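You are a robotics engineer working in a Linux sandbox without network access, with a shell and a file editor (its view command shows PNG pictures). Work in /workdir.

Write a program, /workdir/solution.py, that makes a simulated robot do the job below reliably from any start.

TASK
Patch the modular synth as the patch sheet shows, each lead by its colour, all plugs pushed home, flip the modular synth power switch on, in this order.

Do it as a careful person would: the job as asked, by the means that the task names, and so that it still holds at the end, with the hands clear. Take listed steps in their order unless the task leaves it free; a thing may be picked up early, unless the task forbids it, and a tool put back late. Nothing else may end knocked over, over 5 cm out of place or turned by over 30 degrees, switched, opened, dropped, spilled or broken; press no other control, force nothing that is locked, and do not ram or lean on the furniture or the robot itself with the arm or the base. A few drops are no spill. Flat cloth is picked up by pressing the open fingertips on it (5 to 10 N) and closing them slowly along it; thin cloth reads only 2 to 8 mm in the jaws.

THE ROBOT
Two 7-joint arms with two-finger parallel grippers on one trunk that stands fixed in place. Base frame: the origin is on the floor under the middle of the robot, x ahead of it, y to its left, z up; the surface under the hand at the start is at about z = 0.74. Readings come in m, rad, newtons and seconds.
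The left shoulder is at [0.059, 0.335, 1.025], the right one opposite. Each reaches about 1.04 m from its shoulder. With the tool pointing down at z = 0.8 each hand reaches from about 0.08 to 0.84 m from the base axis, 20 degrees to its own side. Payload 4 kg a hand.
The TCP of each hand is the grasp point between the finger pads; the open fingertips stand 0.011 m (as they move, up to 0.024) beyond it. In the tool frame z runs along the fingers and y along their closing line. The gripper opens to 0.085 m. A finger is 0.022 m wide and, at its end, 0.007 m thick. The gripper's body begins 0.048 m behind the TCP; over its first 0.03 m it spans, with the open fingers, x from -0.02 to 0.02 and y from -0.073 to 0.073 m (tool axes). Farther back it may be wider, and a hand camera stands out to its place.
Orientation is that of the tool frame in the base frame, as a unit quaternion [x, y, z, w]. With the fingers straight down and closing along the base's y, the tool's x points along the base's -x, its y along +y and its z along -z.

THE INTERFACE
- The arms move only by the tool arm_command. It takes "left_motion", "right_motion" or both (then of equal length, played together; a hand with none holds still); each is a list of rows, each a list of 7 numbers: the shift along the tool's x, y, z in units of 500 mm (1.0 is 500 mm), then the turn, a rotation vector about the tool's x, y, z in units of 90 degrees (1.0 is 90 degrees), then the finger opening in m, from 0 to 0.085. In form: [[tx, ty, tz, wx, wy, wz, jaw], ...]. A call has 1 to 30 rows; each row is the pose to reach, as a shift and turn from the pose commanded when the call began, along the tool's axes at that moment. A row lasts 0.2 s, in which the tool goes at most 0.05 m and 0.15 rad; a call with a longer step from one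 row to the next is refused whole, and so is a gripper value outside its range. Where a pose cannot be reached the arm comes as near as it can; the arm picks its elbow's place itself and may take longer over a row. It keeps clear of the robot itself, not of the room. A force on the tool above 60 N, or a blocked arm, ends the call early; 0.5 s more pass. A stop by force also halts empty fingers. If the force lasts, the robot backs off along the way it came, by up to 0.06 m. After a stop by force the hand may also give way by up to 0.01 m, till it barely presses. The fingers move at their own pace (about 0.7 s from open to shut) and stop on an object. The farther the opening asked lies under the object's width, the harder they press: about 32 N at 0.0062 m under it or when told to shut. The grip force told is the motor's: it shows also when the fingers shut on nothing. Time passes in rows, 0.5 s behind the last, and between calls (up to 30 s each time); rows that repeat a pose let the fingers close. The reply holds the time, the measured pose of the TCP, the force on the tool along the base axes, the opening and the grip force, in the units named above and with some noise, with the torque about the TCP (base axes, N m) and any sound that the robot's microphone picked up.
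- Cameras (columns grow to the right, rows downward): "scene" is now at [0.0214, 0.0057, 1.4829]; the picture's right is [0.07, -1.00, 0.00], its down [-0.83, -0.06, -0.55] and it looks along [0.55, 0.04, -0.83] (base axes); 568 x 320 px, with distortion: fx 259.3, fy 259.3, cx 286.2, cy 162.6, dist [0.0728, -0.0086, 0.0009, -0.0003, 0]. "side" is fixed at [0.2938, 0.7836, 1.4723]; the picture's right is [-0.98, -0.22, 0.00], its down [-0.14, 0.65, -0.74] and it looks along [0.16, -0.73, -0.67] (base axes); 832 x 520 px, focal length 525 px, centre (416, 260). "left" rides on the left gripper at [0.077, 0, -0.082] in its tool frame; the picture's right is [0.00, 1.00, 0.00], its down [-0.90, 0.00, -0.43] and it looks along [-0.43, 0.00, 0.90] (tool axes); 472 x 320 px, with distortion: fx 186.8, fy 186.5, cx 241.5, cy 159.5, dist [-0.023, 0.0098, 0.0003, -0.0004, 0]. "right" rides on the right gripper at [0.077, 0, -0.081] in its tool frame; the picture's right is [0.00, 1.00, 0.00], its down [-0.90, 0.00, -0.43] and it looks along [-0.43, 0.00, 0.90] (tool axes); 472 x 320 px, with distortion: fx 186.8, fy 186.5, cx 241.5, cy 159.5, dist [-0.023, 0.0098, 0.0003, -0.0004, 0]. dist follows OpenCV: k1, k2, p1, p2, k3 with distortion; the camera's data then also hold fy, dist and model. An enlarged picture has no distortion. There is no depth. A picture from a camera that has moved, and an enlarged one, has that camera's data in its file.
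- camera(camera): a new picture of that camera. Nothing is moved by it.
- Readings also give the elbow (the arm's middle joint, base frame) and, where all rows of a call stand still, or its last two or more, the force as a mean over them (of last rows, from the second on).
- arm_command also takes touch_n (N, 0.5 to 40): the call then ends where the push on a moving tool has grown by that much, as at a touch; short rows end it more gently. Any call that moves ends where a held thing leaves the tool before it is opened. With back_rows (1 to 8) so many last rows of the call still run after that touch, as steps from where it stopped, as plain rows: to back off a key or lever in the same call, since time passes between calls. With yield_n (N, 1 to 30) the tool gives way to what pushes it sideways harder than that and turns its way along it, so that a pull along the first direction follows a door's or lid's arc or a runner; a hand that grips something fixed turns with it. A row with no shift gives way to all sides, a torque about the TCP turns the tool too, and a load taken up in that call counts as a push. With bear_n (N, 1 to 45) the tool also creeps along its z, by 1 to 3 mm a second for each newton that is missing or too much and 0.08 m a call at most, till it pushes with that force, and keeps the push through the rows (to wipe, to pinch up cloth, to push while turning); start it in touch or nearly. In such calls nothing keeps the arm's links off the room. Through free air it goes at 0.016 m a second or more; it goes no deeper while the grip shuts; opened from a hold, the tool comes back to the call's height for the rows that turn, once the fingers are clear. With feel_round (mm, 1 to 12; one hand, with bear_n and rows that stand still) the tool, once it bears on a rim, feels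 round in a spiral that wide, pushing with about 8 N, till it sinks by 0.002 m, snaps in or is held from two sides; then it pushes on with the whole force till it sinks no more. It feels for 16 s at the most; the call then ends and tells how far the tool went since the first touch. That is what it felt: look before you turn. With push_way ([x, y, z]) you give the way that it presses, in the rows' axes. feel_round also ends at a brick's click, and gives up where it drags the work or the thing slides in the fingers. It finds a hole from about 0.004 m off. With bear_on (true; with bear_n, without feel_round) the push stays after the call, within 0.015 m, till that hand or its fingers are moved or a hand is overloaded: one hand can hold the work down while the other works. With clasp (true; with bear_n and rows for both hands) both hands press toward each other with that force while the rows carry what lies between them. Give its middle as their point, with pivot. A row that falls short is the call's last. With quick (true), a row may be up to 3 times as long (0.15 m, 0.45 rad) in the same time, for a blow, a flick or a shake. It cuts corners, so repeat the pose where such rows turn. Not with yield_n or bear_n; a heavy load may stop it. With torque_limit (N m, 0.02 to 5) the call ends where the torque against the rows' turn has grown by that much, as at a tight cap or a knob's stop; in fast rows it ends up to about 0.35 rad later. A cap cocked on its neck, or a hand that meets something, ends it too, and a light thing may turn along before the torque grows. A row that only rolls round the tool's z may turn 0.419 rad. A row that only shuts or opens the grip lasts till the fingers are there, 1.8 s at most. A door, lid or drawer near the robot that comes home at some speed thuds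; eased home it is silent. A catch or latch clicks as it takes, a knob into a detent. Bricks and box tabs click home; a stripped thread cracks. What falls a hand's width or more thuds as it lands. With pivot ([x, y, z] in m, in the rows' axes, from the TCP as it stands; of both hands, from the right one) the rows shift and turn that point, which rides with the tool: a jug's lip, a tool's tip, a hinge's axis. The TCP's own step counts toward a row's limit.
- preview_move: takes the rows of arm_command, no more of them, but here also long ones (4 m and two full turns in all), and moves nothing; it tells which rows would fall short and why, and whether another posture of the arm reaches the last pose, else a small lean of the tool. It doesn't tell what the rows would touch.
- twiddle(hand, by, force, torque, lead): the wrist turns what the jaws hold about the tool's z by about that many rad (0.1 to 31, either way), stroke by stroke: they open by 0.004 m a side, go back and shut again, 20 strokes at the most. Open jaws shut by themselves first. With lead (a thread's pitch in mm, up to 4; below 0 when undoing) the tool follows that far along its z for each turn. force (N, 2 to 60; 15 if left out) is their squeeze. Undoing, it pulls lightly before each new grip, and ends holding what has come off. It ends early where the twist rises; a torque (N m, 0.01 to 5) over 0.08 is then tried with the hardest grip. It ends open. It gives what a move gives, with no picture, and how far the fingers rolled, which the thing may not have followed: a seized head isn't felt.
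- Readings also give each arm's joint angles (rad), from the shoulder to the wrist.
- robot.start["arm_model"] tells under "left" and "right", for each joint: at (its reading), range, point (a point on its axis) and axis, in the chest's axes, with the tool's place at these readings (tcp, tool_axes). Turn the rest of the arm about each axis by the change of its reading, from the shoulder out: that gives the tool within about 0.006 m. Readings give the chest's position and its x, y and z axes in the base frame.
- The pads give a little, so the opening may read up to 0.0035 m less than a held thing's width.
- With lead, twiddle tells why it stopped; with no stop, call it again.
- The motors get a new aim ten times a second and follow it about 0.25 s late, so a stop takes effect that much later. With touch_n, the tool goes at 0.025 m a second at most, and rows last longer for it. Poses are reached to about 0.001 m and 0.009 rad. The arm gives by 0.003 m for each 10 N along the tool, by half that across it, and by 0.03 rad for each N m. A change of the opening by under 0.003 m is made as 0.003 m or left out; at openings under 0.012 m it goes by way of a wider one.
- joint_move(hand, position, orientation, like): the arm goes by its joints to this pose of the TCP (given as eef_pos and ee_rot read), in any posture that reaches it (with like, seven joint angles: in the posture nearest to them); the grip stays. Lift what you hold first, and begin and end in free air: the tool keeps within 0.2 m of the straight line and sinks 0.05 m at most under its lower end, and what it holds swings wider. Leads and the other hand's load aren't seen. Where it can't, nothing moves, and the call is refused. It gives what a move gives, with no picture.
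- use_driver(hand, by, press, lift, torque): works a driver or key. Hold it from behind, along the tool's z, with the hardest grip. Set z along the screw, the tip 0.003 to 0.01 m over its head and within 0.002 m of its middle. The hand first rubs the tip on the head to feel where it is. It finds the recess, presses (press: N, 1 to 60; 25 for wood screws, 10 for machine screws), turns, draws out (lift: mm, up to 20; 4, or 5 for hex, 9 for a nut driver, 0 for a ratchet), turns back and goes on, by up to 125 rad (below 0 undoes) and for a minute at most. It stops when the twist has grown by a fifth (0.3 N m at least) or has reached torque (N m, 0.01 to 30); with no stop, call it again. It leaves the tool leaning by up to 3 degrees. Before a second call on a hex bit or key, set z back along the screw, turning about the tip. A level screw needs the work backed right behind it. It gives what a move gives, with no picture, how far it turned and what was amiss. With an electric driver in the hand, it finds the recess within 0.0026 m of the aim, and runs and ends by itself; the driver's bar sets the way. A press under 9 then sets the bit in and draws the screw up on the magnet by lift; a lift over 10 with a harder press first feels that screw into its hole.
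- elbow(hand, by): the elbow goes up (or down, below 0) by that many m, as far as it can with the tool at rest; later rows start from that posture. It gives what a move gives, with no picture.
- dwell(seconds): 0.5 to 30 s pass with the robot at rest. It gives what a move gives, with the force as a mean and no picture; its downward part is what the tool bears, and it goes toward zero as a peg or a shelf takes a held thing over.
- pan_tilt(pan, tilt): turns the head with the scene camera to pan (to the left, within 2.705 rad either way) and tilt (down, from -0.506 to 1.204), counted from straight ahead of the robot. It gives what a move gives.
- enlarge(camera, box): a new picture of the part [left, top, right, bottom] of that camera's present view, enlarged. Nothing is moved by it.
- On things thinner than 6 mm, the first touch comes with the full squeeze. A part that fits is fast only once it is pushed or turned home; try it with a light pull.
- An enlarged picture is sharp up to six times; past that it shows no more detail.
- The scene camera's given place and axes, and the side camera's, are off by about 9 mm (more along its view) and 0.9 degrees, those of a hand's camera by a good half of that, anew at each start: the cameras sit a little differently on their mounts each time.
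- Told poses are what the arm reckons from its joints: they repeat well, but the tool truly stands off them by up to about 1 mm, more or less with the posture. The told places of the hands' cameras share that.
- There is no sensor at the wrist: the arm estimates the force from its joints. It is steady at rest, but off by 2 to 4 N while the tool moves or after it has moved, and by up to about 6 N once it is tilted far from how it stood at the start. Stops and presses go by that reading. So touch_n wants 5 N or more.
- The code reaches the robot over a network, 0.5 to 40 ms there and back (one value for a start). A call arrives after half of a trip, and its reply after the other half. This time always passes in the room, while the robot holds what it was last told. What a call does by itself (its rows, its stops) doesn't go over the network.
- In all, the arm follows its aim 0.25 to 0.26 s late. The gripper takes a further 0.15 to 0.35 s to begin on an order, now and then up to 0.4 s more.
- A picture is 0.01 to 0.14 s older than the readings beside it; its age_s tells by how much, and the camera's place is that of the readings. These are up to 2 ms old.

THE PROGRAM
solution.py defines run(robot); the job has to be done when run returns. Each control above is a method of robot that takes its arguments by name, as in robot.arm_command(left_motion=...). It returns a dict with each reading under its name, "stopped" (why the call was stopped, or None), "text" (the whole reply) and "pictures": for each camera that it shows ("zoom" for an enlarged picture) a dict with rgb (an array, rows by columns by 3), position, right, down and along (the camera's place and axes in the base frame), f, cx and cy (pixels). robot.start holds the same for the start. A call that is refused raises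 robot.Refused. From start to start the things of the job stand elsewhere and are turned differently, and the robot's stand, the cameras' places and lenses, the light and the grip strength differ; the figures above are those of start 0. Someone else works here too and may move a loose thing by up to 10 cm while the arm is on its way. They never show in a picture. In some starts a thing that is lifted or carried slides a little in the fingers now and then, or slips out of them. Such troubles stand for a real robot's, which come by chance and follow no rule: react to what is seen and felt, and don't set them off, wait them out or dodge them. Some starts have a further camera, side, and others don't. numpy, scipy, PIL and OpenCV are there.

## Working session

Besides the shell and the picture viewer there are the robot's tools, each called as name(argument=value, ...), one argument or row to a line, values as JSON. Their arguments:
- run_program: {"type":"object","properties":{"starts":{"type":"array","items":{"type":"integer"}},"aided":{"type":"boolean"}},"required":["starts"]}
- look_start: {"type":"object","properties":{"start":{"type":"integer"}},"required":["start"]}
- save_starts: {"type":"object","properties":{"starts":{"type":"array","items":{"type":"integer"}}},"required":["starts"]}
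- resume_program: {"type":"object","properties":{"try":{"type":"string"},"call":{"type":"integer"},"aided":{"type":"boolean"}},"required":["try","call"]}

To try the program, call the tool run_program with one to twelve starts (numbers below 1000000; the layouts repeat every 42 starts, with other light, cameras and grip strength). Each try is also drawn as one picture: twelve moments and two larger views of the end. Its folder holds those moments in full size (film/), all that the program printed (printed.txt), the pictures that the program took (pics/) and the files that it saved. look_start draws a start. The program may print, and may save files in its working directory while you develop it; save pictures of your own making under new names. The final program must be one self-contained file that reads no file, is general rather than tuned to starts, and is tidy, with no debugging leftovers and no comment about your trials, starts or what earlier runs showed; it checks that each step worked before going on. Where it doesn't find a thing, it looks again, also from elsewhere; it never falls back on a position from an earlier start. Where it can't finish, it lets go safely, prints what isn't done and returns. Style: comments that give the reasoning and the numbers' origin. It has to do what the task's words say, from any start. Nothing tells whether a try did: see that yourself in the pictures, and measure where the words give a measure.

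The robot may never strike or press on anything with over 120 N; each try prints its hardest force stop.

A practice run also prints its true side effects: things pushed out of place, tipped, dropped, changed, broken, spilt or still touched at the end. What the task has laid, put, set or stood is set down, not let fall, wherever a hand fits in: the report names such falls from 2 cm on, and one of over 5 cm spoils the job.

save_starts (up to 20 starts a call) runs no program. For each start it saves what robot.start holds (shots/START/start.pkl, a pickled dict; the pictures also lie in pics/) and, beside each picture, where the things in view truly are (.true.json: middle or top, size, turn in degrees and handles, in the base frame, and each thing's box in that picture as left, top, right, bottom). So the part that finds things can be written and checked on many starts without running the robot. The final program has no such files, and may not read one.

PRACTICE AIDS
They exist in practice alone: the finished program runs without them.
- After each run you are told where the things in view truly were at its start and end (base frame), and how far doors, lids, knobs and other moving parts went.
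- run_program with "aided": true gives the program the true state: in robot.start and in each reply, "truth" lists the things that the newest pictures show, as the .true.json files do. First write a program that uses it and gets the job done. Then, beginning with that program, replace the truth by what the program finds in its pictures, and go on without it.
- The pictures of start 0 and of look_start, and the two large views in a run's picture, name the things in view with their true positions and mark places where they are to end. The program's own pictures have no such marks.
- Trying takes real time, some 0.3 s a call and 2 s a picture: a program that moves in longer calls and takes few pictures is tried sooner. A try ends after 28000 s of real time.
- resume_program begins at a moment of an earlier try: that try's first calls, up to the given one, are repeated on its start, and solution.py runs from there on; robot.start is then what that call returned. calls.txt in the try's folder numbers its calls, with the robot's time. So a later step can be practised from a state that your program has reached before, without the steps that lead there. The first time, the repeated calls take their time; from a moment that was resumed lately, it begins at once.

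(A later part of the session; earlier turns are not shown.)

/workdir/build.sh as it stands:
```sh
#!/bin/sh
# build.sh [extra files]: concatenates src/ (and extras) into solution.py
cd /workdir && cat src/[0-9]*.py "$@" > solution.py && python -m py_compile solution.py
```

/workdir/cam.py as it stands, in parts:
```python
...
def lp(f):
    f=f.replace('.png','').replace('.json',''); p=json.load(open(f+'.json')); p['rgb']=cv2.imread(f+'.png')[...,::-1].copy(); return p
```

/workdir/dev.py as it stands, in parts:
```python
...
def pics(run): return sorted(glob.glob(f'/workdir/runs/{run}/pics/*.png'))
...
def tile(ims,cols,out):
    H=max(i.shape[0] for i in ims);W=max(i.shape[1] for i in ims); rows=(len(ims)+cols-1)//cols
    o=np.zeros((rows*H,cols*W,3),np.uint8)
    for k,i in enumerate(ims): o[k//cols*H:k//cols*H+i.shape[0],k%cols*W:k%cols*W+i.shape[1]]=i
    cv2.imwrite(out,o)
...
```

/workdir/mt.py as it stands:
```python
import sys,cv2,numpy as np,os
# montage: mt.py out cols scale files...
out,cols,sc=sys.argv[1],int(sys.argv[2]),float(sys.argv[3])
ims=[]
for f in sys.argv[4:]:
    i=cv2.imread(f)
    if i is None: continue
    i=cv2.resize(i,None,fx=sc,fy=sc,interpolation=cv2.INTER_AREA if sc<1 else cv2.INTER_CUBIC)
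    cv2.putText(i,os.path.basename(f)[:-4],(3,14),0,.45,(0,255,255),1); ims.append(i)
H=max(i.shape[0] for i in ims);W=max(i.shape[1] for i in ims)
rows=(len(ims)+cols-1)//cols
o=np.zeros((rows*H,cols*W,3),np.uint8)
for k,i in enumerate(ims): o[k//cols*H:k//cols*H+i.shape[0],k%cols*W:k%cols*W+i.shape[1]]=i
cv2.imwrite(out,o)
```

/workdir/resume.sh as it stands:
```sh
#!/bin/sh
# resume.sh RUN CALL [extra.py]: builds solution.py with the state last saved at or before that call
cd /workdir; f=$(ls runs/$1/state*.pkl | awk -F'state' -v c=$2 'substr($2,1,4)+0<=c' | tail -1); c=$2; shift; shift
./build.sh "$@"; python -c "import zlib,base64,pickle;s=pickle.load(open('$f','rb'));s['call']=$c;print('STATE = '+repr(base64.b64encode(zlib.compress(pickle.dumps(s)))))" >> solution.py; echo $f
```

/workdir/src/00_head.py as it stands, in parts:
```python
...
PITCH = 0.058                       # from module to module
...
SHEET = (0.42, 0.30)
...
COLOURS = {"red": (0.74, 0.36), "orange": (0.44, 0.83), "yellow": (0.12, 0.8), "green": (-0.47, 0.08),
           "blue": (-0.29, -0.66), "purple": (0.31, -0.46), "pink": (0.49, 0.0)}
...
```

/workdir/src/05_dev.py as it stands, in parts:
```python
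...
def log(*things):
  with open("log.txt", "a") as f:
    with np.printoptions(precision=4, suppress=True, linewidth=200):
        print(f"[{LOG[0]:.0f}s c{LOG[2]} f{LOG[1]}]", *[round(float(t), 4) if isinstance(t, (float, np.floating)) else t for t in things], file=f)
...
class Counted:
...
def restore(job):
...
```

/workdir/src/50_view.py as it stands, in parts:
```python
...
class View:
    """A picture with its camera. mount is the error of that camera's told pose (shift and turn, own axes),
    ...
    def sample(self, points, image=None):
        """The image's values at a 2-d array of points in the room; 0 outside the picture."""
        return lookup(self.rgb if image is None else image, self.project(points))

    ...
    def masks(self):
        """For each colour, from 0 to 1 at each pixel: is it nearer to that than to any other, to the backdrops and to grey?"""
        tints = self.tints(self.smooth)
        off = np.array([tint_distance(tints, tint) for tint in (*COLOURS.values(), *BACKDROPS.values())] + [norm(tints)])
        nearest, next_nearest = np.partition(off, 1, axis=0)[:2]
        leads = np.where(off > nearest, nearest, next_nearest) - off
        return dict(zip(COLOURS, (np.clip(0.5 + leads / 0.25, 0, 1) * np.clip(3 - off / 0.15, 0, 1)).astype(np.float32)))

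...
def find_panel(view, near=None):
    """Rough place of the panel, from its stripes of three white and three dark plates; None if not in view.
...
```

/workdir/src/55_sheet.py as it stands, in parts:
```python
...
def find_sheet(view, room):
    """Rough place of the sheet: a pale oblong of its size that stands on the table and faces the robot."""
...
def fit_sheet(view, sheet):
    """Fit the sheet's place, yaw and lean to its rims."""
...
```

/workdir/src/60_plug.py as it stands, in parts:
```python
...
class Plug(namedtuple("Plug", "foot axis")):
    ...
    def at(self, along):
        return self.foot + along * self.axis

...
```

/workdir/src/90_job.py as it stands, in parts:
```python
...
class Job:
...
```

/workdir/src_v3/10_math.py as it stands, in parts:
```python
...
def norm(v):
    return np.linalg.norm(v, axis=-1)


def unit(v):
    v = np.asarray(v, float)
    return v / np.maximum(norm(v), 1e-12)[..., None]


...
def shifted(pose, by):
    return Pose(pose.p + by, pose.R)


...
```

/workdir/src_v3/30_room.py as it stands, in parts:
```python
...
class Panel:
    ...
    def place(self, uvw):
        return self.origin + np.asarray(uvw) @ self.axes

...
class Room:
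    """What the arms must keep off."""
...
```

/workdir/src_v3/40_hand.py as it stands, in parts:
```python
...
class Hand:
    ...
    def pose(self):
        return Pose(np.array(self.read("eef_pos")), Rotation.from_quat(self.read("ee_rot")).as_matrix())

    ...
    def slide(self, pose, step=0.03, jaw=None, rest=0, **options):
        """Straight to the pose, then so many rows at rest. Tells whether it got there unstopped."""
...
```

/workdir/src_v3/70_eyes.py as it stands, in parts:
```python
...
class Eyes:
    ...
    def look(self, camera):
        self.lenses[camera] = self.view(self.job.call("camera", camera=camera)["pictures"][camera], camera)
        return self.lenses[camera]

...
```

View /workdir/v/a.png

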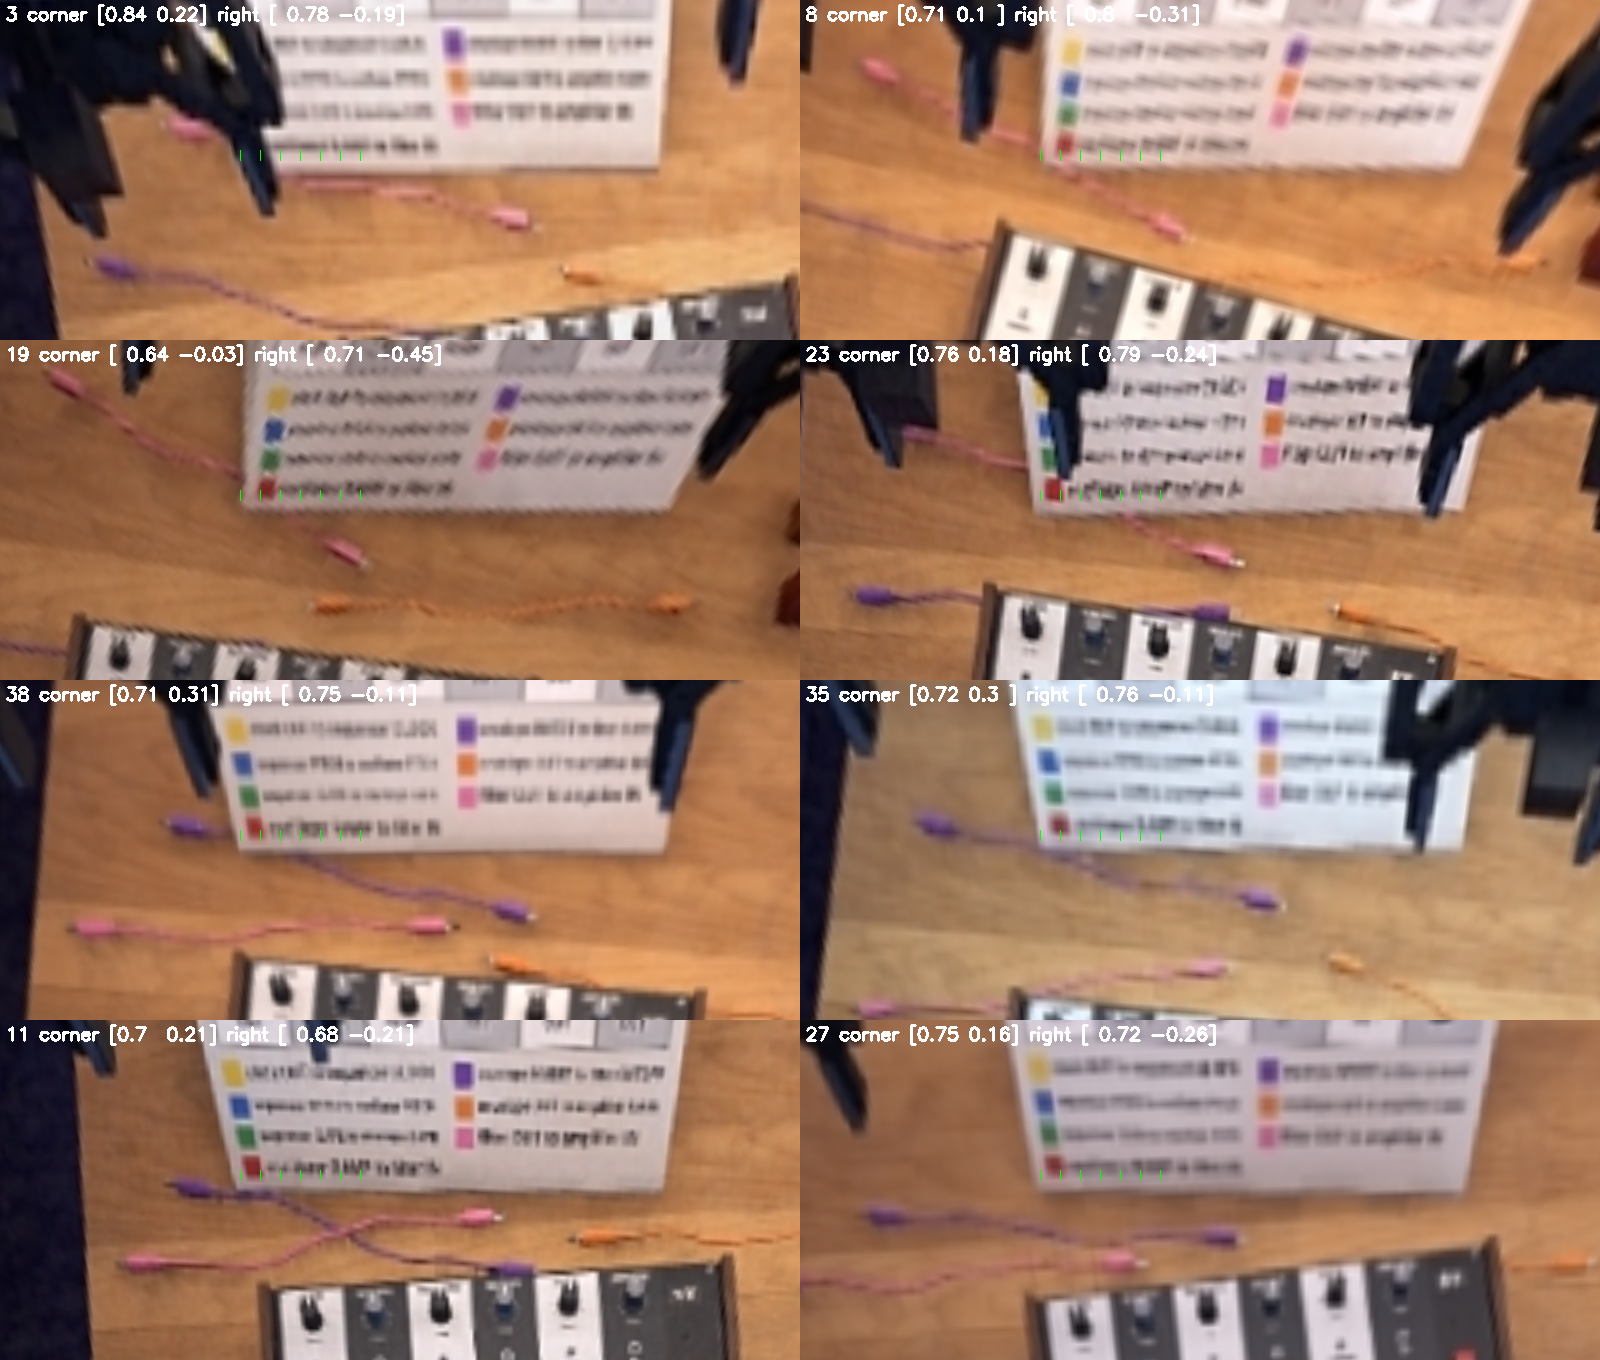

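```bash
cd /workdir && cat > x10.py <<'E'
def run(robot):
    robot = Counted(robot); job = Job(robot); restore(job)
    job.eyes.look("scene")
    h, r = job.hands["left"], job.hands["right"]; h.aim=h.pose; r.aim=r.pose
    foot, axes = job.room.sheet; corner = foot - SHEET[0]/2*axes[0]; front=unit(axes[2]*[1,1,0]); at=r.pose
    for k in range(12):
        h.slide(shifted(h.aim,-.012*axes[0]),step=.004,rest=2); log("pull",k,h.pose.p,h.force,h.gap,r.force,(r.pose.p-at.p)*1e3)
        if k%2: job.eyes.look("right")
        if h.gap<.005 or norm(h.force)>45: break
    job.eyes.look("right"); job.eyes.look("scene")
E
./resume.sh 030_start23 107 x10.py
```

```text
runs/030_start23/state0065_held.pkl
```

resume_program(
  try="030_start23",
  call=107,
)

```text
start 23: the program ran to its end; ended at 155 s after 21 calls; force stops 0; side effects: ms pink a is still touched; ms sheet is still touched; picture: runs/033_start23/film.png
truly, at the start (base frame, m): yellow patch lead middle [0.345, 0.187, 0.743]; yellow plug middle [0.354, 0.361, 0.746], turned -7.0 degrees; yellow plug middle [0.337, 0.014, 0.746], turned -7.0 degrees; blue patch lead middle [0.372, -0.314, 0.744]; blue plug middle [0.315, -0.151, 0.746], turned -78.0 degrees; blue plug middle [0.429, -0.478, 0.746], turned 14.0 degrees; green patch lead middle [0.389, 0.202, 0.743]; green plug middle [0.4, 0.376, 0.746], turned -8.0 degrees; green plug middle [0.378, 0.028, 0.746], turned -7.0 degrees; red patch lead middle [0.362, -0.242, 0.743]; red plug middle [0.36, -0.07, 0.746], turned 1.0 degrees; red plug middle [0.365, -0.414, 0.746], turned 4.0 degrees; purple patch lead middle [0.645, 0.165, 0.743]; purple plug middle [0.641, 0.338, 0.746], turned -2.0 degrees; purple plug middle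 [0.65, -0.01, 0.746], turned -3.0 degrees; orange patch lead middle [0.623, -0.303, 0.743]
truly, at the end (base frame, m): yellow patch lead middle [0.345, 0.187, 0.743]; yellow plug middle [0.354, 0.361, 0.746], turned -7.0 degrees; yellow plug middle [0.337, 0.014, 0.746], turned -7.0 degrees; blue patch lead middle [0.372, -0.314, 0.744]; blue plug middle [0.315, -0.151, 0.746], turned -78.0 degrees; blue plug middle [0.429, -0.478, 0.746], turned 14.0 degrees; green patch lead middle [0.389, 0.202, 0.743]; green plug middle [0.4, 0.376, 0.746], turned -8.0 degrees; green plug middle [0.378, 0.028, 0.746], turned -7.0 degrees; red patch lead middle [0.362, -0.242, 0.743]; red plug middle [0.36, -0.07, 0.746], turned 1.0 degrees; red plug middle [0.365, -0.414, 0.746], turned 4.0 degrees; purple patch lead middle [0.645, 0.165, 0.743]; purple plug middle [0.641, 0.338, 0.746], turned -2.0 degrees; purple plug middle [0.65, -0.01, 0.746], turned -3.0 degrees; orange patch lead middle [0.623, -0.303, 0.743]
```

```bash
cd /workdir && cat runs/033_start23/log.txt; python mt.py v/a.png 4 0.75 $(ls runs/033_start23/pics/*.png | tail -8)
```

```text
[138s c109 f0] pull 0 [0.7066 0.4405 0.7728] [-0.3 -9.5 -1.1] 0.0112 [-1.   7.4 -1.4] [-3.2  4.9  0.5]
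[139s c110 f0] pull 1 [0.7069 0.448  0.7735] [  0.5 -14.9  -1.1] 0.0112 [-3.1 13.2 -0.6] [-5.1  9.6  1.9]
[141s c112 f0] pull 2 [0.7059 0.4545 0.773 ] [  0.9 -19.5  -1.9] 0.0112 [-1.9 17.7 -1.6] [-7.3 14.6  3.2]
[142s c113 f0] pull 3 [0.7063 0.4614 0.7729] [  1.  -24.4  -1.2] 0.0112 [-1.5 23.  -1. ] [-9.3 18.7  4.2]
[144s c115 f0] pull 4 [0.7059 0.4689 0.7733] [  1.3 -27.9  -1.6] 0.0115 [-0.4 27.1  0.2] [-11.6  23.3   5.2]
[145s c116 f0] pull 5 [0.7061 0.4761 0.773 ] [  0.6 -33.2  -1.7] 0.0115 [-0.4 31.5  0.1] [-13.4  27.5   6.6]
[148s c118 f0] STOPPED stopped in row 5 (left hand): the arm was blocked; the commanded pose is now the measured one
[148s c118 f0] pull 6 [0.7052 0.4844 0.7731] [-1.4  0.  -0.2] 0.0112 [ 1.  -3.3 -1.5] [-15.   32.2   7.9]
[149s c119 f0] pull 7 [0.7044 0.4952 0.7729] [-1.6 -0.2 -0.7] 0.0112 [ 0.2 -1.6 -0.7] [-15.4  31.3   7.6]
[151s c121 f0] pull 8 [0.7033 0.5065 0.7728] [-1.9  0.   0.2] 0.0112 [ 0.3 -1.6 -0.7] [-15.4  31.3   7.5]
[152s c122 f0] pull 9 [0.7026 0.5186 0.7728] [-2.4  0.1 -0.5] 0.0112 [ 0.1 -1.6 -0.7] [-15.4  31.3   7.5]
[154s c124 f0] pull 10 [0.7015 0.5307 0.7733] [-1.7 -0.5 -0.6] 0.0112 [-0.1 -1.3 -0.6] [-15.5  31.4   7.6]
[155s c125 f0] pull 11 [0.6999 0.5426 0.773 ] [-2.2  0.  -1.5] 0.0112 [-0.4 -1.2 -0.8] [-15.5  31.4   7.6]
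```

View /workdir/v/a.png

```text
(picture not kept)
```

```bash
cd /workdir && ls -d runs/024* && ls runs/024_start3/ runs/024_start3/pics/*.png | tail -22 | tr '\n' ' '; cat x6.py; sed -n 120,215p src/50_view.py | head -30
```

```text
runs/024_start11
runs/024_start19
runs/024_start23
runs/024_start3
runs/024_start38
runs/024_start8
runs/024_start3/pics/034_right.png runs/024_start3/pics/037_right.png runs/024_start3/pics/041_right.png runs/024_start3/pics/045_right.png runs/024_start3/pics/047_zoom.png runs/024_start3/pics/048_scene.png runs/024_start3/pics/049_zoom.png runs/024_start3/pics/050_side.png runs/024_start3/pics/051_zoom.png runs/024_start3/pics/052_zoom.png runs/024_start3/pics/054_zoom.png runs/024_start3/pics/058_zoom.png runs/024_start3/pics/064_zoom.png  runs/024_start3/: calls.txt film film.png log.txt pics printed.txt solution.py def run(robot):
    robot = Counted(robot); job = Job(robot); job.prepare()
    foot, axes = job.room.sheet; corner = foot - SHEET[0]/2*axes[0]
    log("corner", corner, axes)
    if "side" in robot.start["pictures"]:
        job.eyes.mounts["side"]=np.zeros(6); job.eyes.whites["side"]=(200,200,200); job.eyes.look("side")
        job.eyes.zoom("side", lattice(corner,(.03,)*3,.03))
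    job.eyes.zoom("scene", lattice(corner,(.03,)*3,.03))
    h = job.hands["left"]
    for heading, tilt, d in ((-60,25,.2),(-20,20,.2),(-95,25,.2)):
        try:
            h.fly_to([job.eyes.facing(h, corner, attitude(np.radians(heading+k), np.radians(tilt+t)), d+e) for e in (0,.04) for t in (0,-15,15) for k in (0,15)])
            job.eyes.zoom("left", lattice(corner,(.03,)*3,.03))
        except Trouble as t: log(t)
    slope = -4 * ndimage.gaussian_filter1d(profile, 3, axis=1, order=1, mode="nearest")
    row, best = np.arange(len(slope)), np.nan_to_num(slope[:, 3:-3]).argmax(1) + 3
    a, b, c = slope[row, best - 1], slope[row, best], slope[row, best + 1]
    found = offsets[best] + 0.125 * np.clip((a - c) / np.minimum(a - 2 * b + c, -1e-9), -1, 1)
    return pixels + np.nan_to_num(found)[:, None] * normals, np.where((b >= a) & (b >= c), b, 0)


def softened(misses, slack):
    """Misses for a least-squares fit in which those far beyond slack (false edges) hardly count."""
    return np.sign(misses) * slack * np.sqrt(np.log1p((misses / slack) ** 2))


def image_normals(view, points, tangents, outwards):
    pixels = view.project(points)
    along = unit(view.project(points + 0.001 * tangents) - pixels)
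    normals = along[:, ::-1] * [1, -1]
    return pixels, normals * np.sign(((view.project(points + 0.001 * outwards) - pixels) * normals).sum(1))[:, None]


# ---------------------------------------------------------------- the panel

def find_panel(view, near=None):
    """Rough place of the panel, from its stripes of three white and three dark plates; None if not in view.
    With near, only places within 50 mm and 8 degrees of that panel count."""
    step = 0.004
    grid = np.arange(-190, 190) * step
    bright = np.log(view.rgb.min(2) + np.float32(12))
    best, found = 0.55, None        # the white plates are over twice as bright as the dark ones
    for yaw in near.yaw + np.radians(np.arange(-8, 9, 2)) if near else np.radians(np.arange(-45, 46, 2.5)):
        trial = Panel((0.55, 0, TABLE_Z + PANEL_HEIGHT), yaw)
```

```bash
cd /workdir && export OMP_NUM_THREADS=1 && cat > t45.py <<'E'
from dev import *
ims=[]
for run in sorted(glob.glob('runs/024_*'))+['runs/023_start0','runs/023_start20']:
    run=run[5:]; F=pics(run); Z=[f for f in F if 'zoom' in f]; S=[f for f in F if 'scene' in f]
    w=View(lp(S[3]),'scene',np.zeros(6)); room=Room(); P=room.panel=find_panel(w)
    v=View(lp(Z[1]),'scene',np.zeros(6))
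    pts=P.place([[(c * PITCH + u, x, 0) for u in (-0.022, 0.022) for x in np.linspace(-0.07, 0.07, 15)] for c in (-2, 0, 2)])
    v.white=np.median(w.sample(pts).reshape(-1,3),0).astype(np.float32)
    foot,axes=fit_sheet(v,find_sheet(w,room)); corner=foot-.21*axes[0]; corner[2]-=.003; front=unit(axes[2]*[1,1,0]); out=-axes[0]
    A=corner+np.arange(.008,.021,.002)[:,None,None]*out-np.arange(-.03,.06,.001)[:,None]*front
    B=corner+np.arange(.003,.012,.002)[:,None,None]*front-np.arange(-.03,.15,.001)[:,None]*out
    for c in COLOURS:
        a,b=v.sample(A,v.masks[c]),v.sample(B,v.masks[c])
        if a.max(1).mean()>.2 or b.max(1).mean()>.2: print(run,c,a.max(1).mean().round(2),a.argmax(1)-30,b.max(1).mean().round(2),b.argmax(1)-30)
    g=np.stack(np.meshgrid(np.arange(-.04,.16,.0005),np.arange(.06,-.04,-.0005)),-1)
    im=v.sample(corner+g[...,:1]*axes[0]-g[...,1:]*front)[...,::-1].copy(); cv2.line(im,(0,120),(80,120),(0,255,0),1); cv2.putText(im,run[4:],(5,190),0,.6,(255,255,255),2); ims.append(im)
tile(ims,4,'v/a.png')
E
python t45.py
```

```text
024_start11 purple 1.0 [-4 -4 -4 -4 -3 -2 -2] 0.92 [-15   8  36  41  47]
024_start11 pink 0.84 [-6 -6 -6 -6  1  2  2] 0.82 [35 39 27 37 52]
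024_start19 red 0.61 [35 36 39 39 40 41 42] 0.47 [42 45 46 49 52]
024_start19 pink 0.98 [39 40 41 42 43 45 46] 0.99 [45 49 50 54 55]
024_start23 red 0.73 [45 45 45 46 47 47 48] 0.75 [ 99  91  95  99 102]
024_start23 pink 0.98 [47 49 49 49 50 51 51] 0.99 [ 94  97 100 104 107]
024_start3 red 0.48 [-30 -30  29  31  31  32  32] 0.86 [49 37 41 47 55]
024_start3 pink 0.64 [-30  28  31  33  34  34  36] 0.99 [38 42 52 57 61]
024_start38 purple 0.91 [19 19 19 19 19 19 20] 0.75 [53 56 64 68 73]
024_start38 pink 0.86 [17 17 17 17 17 17 17] 0.89 [49 52 57 62 67]
024_start8 red 0.62 [20 21 24 25 26 26 27] 0.86 [19 24 29 34 39]
024_start8 pink 0.97 [24 26 27 27 28 29 30] 0.95 [24 29 34 39 44]
023_start0 green 0.41 [ 52  54  59  59 -30 -30 -30] 0.0 [-30 -30 -30 -30 -30]
```

View /workdir/v/a.png

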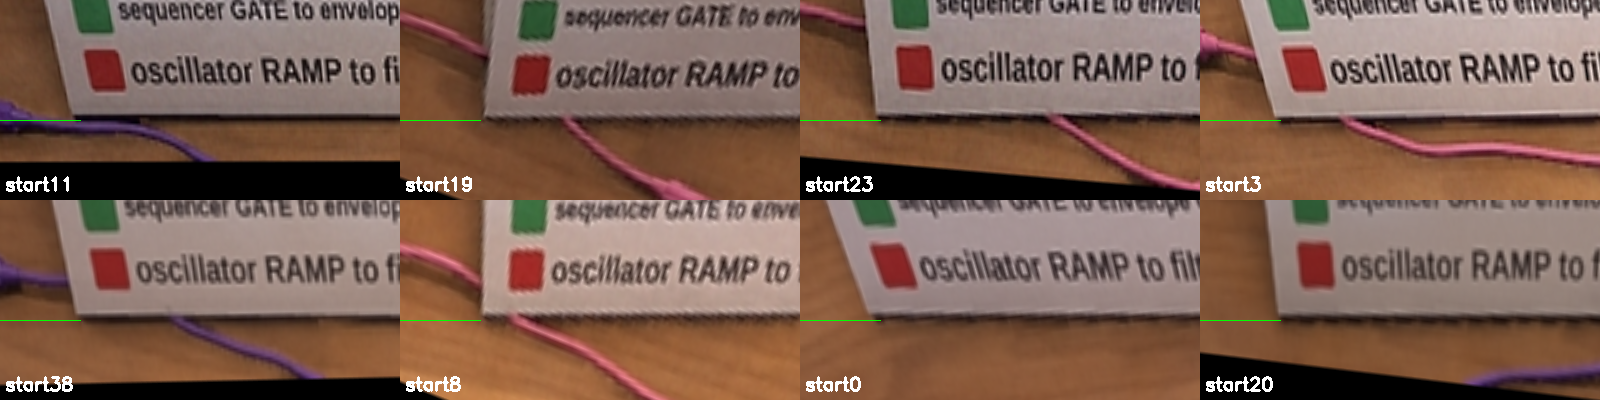

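```bash
cd /workdir && cat t40.py; cat fake.py | head -70; sed -n 1,60p src/60_plug.py
```

```text
from fake import *
# which blocker poses can the right hand reach at the stand's left corner?
for s in (3,8,19,23,38):
    l=[l for l in open(f'runs/024_start{s}/log.txt')]
    import re
    N=lambda t:[float(x) for x in re.findall(r'-?\d+\.\d*(?:e[-+]?\d+)?',t)]
    c=N([x for x in l if 'corner' in x][0]); corner=np.array(c[:3]); along=np.array(c[3:6]); p=N([x for x in l if 'calibrated' in x][0])
    F=Fake(s); j=Job(F); j.room.panel=Panel(p[:3],p[3]); back=np.arctan2(along[0],-along[1]); out=[]
    for name in('right',):
      h=j.hands[name]
      for turn in(0,10,20,30,40):
        ok=[]
        for tilt in (75,65,55,45,35,25):
            R=attitude(back+np.radians(turn)+np.pi,-np.radians(tilt)); tip=corner*[1,1,0]-.014*along+[0,0,j.room.table+.025]+.012*level(back)
            P=Pose(tip-R[:,2]*fingertip(0),R); q=h.chain.postures(P)
            if len(q) and (j.room.clearance(*arm_outline(h.chain,q,0))>0.003).any(): ok.append(tilt)
        out.append((turn,ok))
    print(s,corner,j.room.panel.local(corner),out)
from dev import *
class Fake:
    """kinematic stand-in"""
    class Refused(Exception): pass
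    def __init__(s,n):
        s.start=pickle.load(open(f'/workdir/shots/{n}/start.pkl','rb')); s.r=dict(s.start); s.C=chains(n); s.t=0; s.n=0
    def set(s,h,q):
        p,R=(a[0] for a in s.C[h].forward(q[None])[:2]); s.t+=.5+3*abs(q-s.r[h+'_joint angles']).max(); s.n+=1
        s.r=dict(s.r); s.r.update({h+'_joint angles':q,h+'_eef_pos':p,h+'_ee_rot':Rotation.from_matrix(R).as_quat(),'time_s':s.t,'stopped':None,'text':''}); return s.r
    def joint_move(s,hand,position,orientation,like): return s.set(hand,np.array(like))
    def arm_command(s,left_motion=None,right_motion=None,**k):
        h='left' if left_motion else 'right'; rows=left_motion or right_motion; c=s.C[h]; q=np.array(s.r[h+'_joint angles'],float)
        p,R=(a[0] for a in c.forward(q[None])[:2]); short=False
        for row in rows:
            g=Pose(p+R@np.array(row[:3])*.5,R@rotation(np.array(row[3:6])*np.pi/2))
            for _ in range(6):
                pp,rot,pts,ax=(a[0] for a in c.forward(q[None])); miss=np.r_[g.p-pp,turn_of(g.R@rot.T)]
                J=np.c_[np.cross(ax,pp-pts),ax]; q=np.clip(q+J@np.linalg.solve(J.T@J+1e-4*np.eye(6),miss),c.low,c.high)
        if norm(miss)>.003: print('   short',h,miss,q)
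        s.set(h,q); s.r[h+'_finger_gap']=max(rows[-1][6],.0112); return s.r
    def dwell(s,seconds): return s.r
# ---------------------------------------------------------------- plugs

class Plug(namedtuple("Plug", "foot axis")):
    """A plug's foot and the way its pin points."""

    def at(self, along):
        return self.foot + along * self.axis

    def to_room(self, pose):
        return Plug(pose.p + pose.R @ self.foot, pose.R @ self.axis)

    def to_tool(self, pose):
        return Plug((self.foot - pose.p) @ pose.R, self.axis @ pose.R)

    def surroundings(self, margin):
        return lattice(self.at(-BODY / 2), (margin,) * 3, margin)


# Spots round a plug as (along, aside, weight), in mm: its colour fills the body and runs on into the cable,
# but lies neither beside the body nor round the pin.
PLUG_SPOTS = np.array([(t, s, 1 / 12) for t in (-3, -11, -19, -27) for s in (-3.3, 0, 3.3)]
                      + [(t, s, -1 / 16) for t in (-3, -11, -19, -27) for s in (-9, 9)]
                      + [(t, s, -0.07) for t in (5, 11) for s in (-3.5, 0, 3.5)]
                      + [(-34, 0, 0.1), (-40, 0, 0.1), (-41, -6.5, -0.05), (-41, 6.5, -0.05)])
# Points of its outline as (along, aside, over), in m: the body's sides, the cable's sleeve, and the foot's rim,
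# which bulges "over" the axis where the plug is seen aslant. The pin's sides come last.
PLUG_RIMS = np.array([(t, side * r, over) for t, r, over in
                      [(t, PLUG_RADIUS, 0) for t in np.linspace(-0.002, 0.003 - BODY, 11)]
                      + [(-BODY - t, 0.0038 - 0.16 * t, 0) for t in (0.002, 0.0045, 0.007, 0.01)]
                      + [(0, s, np.sqrt(0.005 ** 2 - s * s)) for s in (0.0024, 0.0029, 0.0034, 0.0039)]
                      + [(t, PIN_RADIUS, 0) for t in (0.0035, 0.006, 0.0085, 0.011)] for side in (-1, 1)])
ON_PIN = PLUG_RIMS[:, 0] > 0


def plug_rims(view, plug, rims=PLUG_RIMS[~ON_PIN]):
    """Points on the outline of a plug (or of many) as this camera sees it, and the way out of the outline there."""
    foot, axis = plug.foot[..., None, :], plug.axis[..., None, :]
    aside = unit(np.cross(axis, foot - view.p))
    over = np.cross(axis, aside) * np.sign((axis * (foot - view.p)).sum(-1, keepdims=True))
    along, across, bulge = rims.T[..., None]
    return foot + along * axis + across * aside + bulge * over, np.where(bulge > 0, axis, np.sign(across) * aside)


class Clues:
    """What one view tells of plugs of one colour near a point. Strict about the colour where other leads' plugs
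    could be taken for them; lenient where the place alone rules those out."""

    def __init__(self, view, colour, near, strict):
        self.view, self.scale = view, view.scale(near)
        self.likeness = view.masks[colour] if strict else view.likeness(colour)
        # A facet (4.6 mm) that mirrors a lamp loses its colour: fill such gaps in.
        size = min(int(0.0055 * self.scale), 60) | 1
        self.filled = cv2.morphologyEx(self.likeness, cv2.MORPH_CLOSE, cv2.getStructuringElement(cv2.MORPH_ELLIPSE, (size, size)))
        self.filled[view.hidden > 0] = 0.4
        self.grain = view.grain(max(0.7, 0.0006 * self.scale))

    def hits(self, middles):
        return self.view.sample(middles[:, None], cv2.GaussianBlur(self.filled, (0, 0), 0.002 * self.scale))[:, 0]

    def colour_scores(self, plugs):
```

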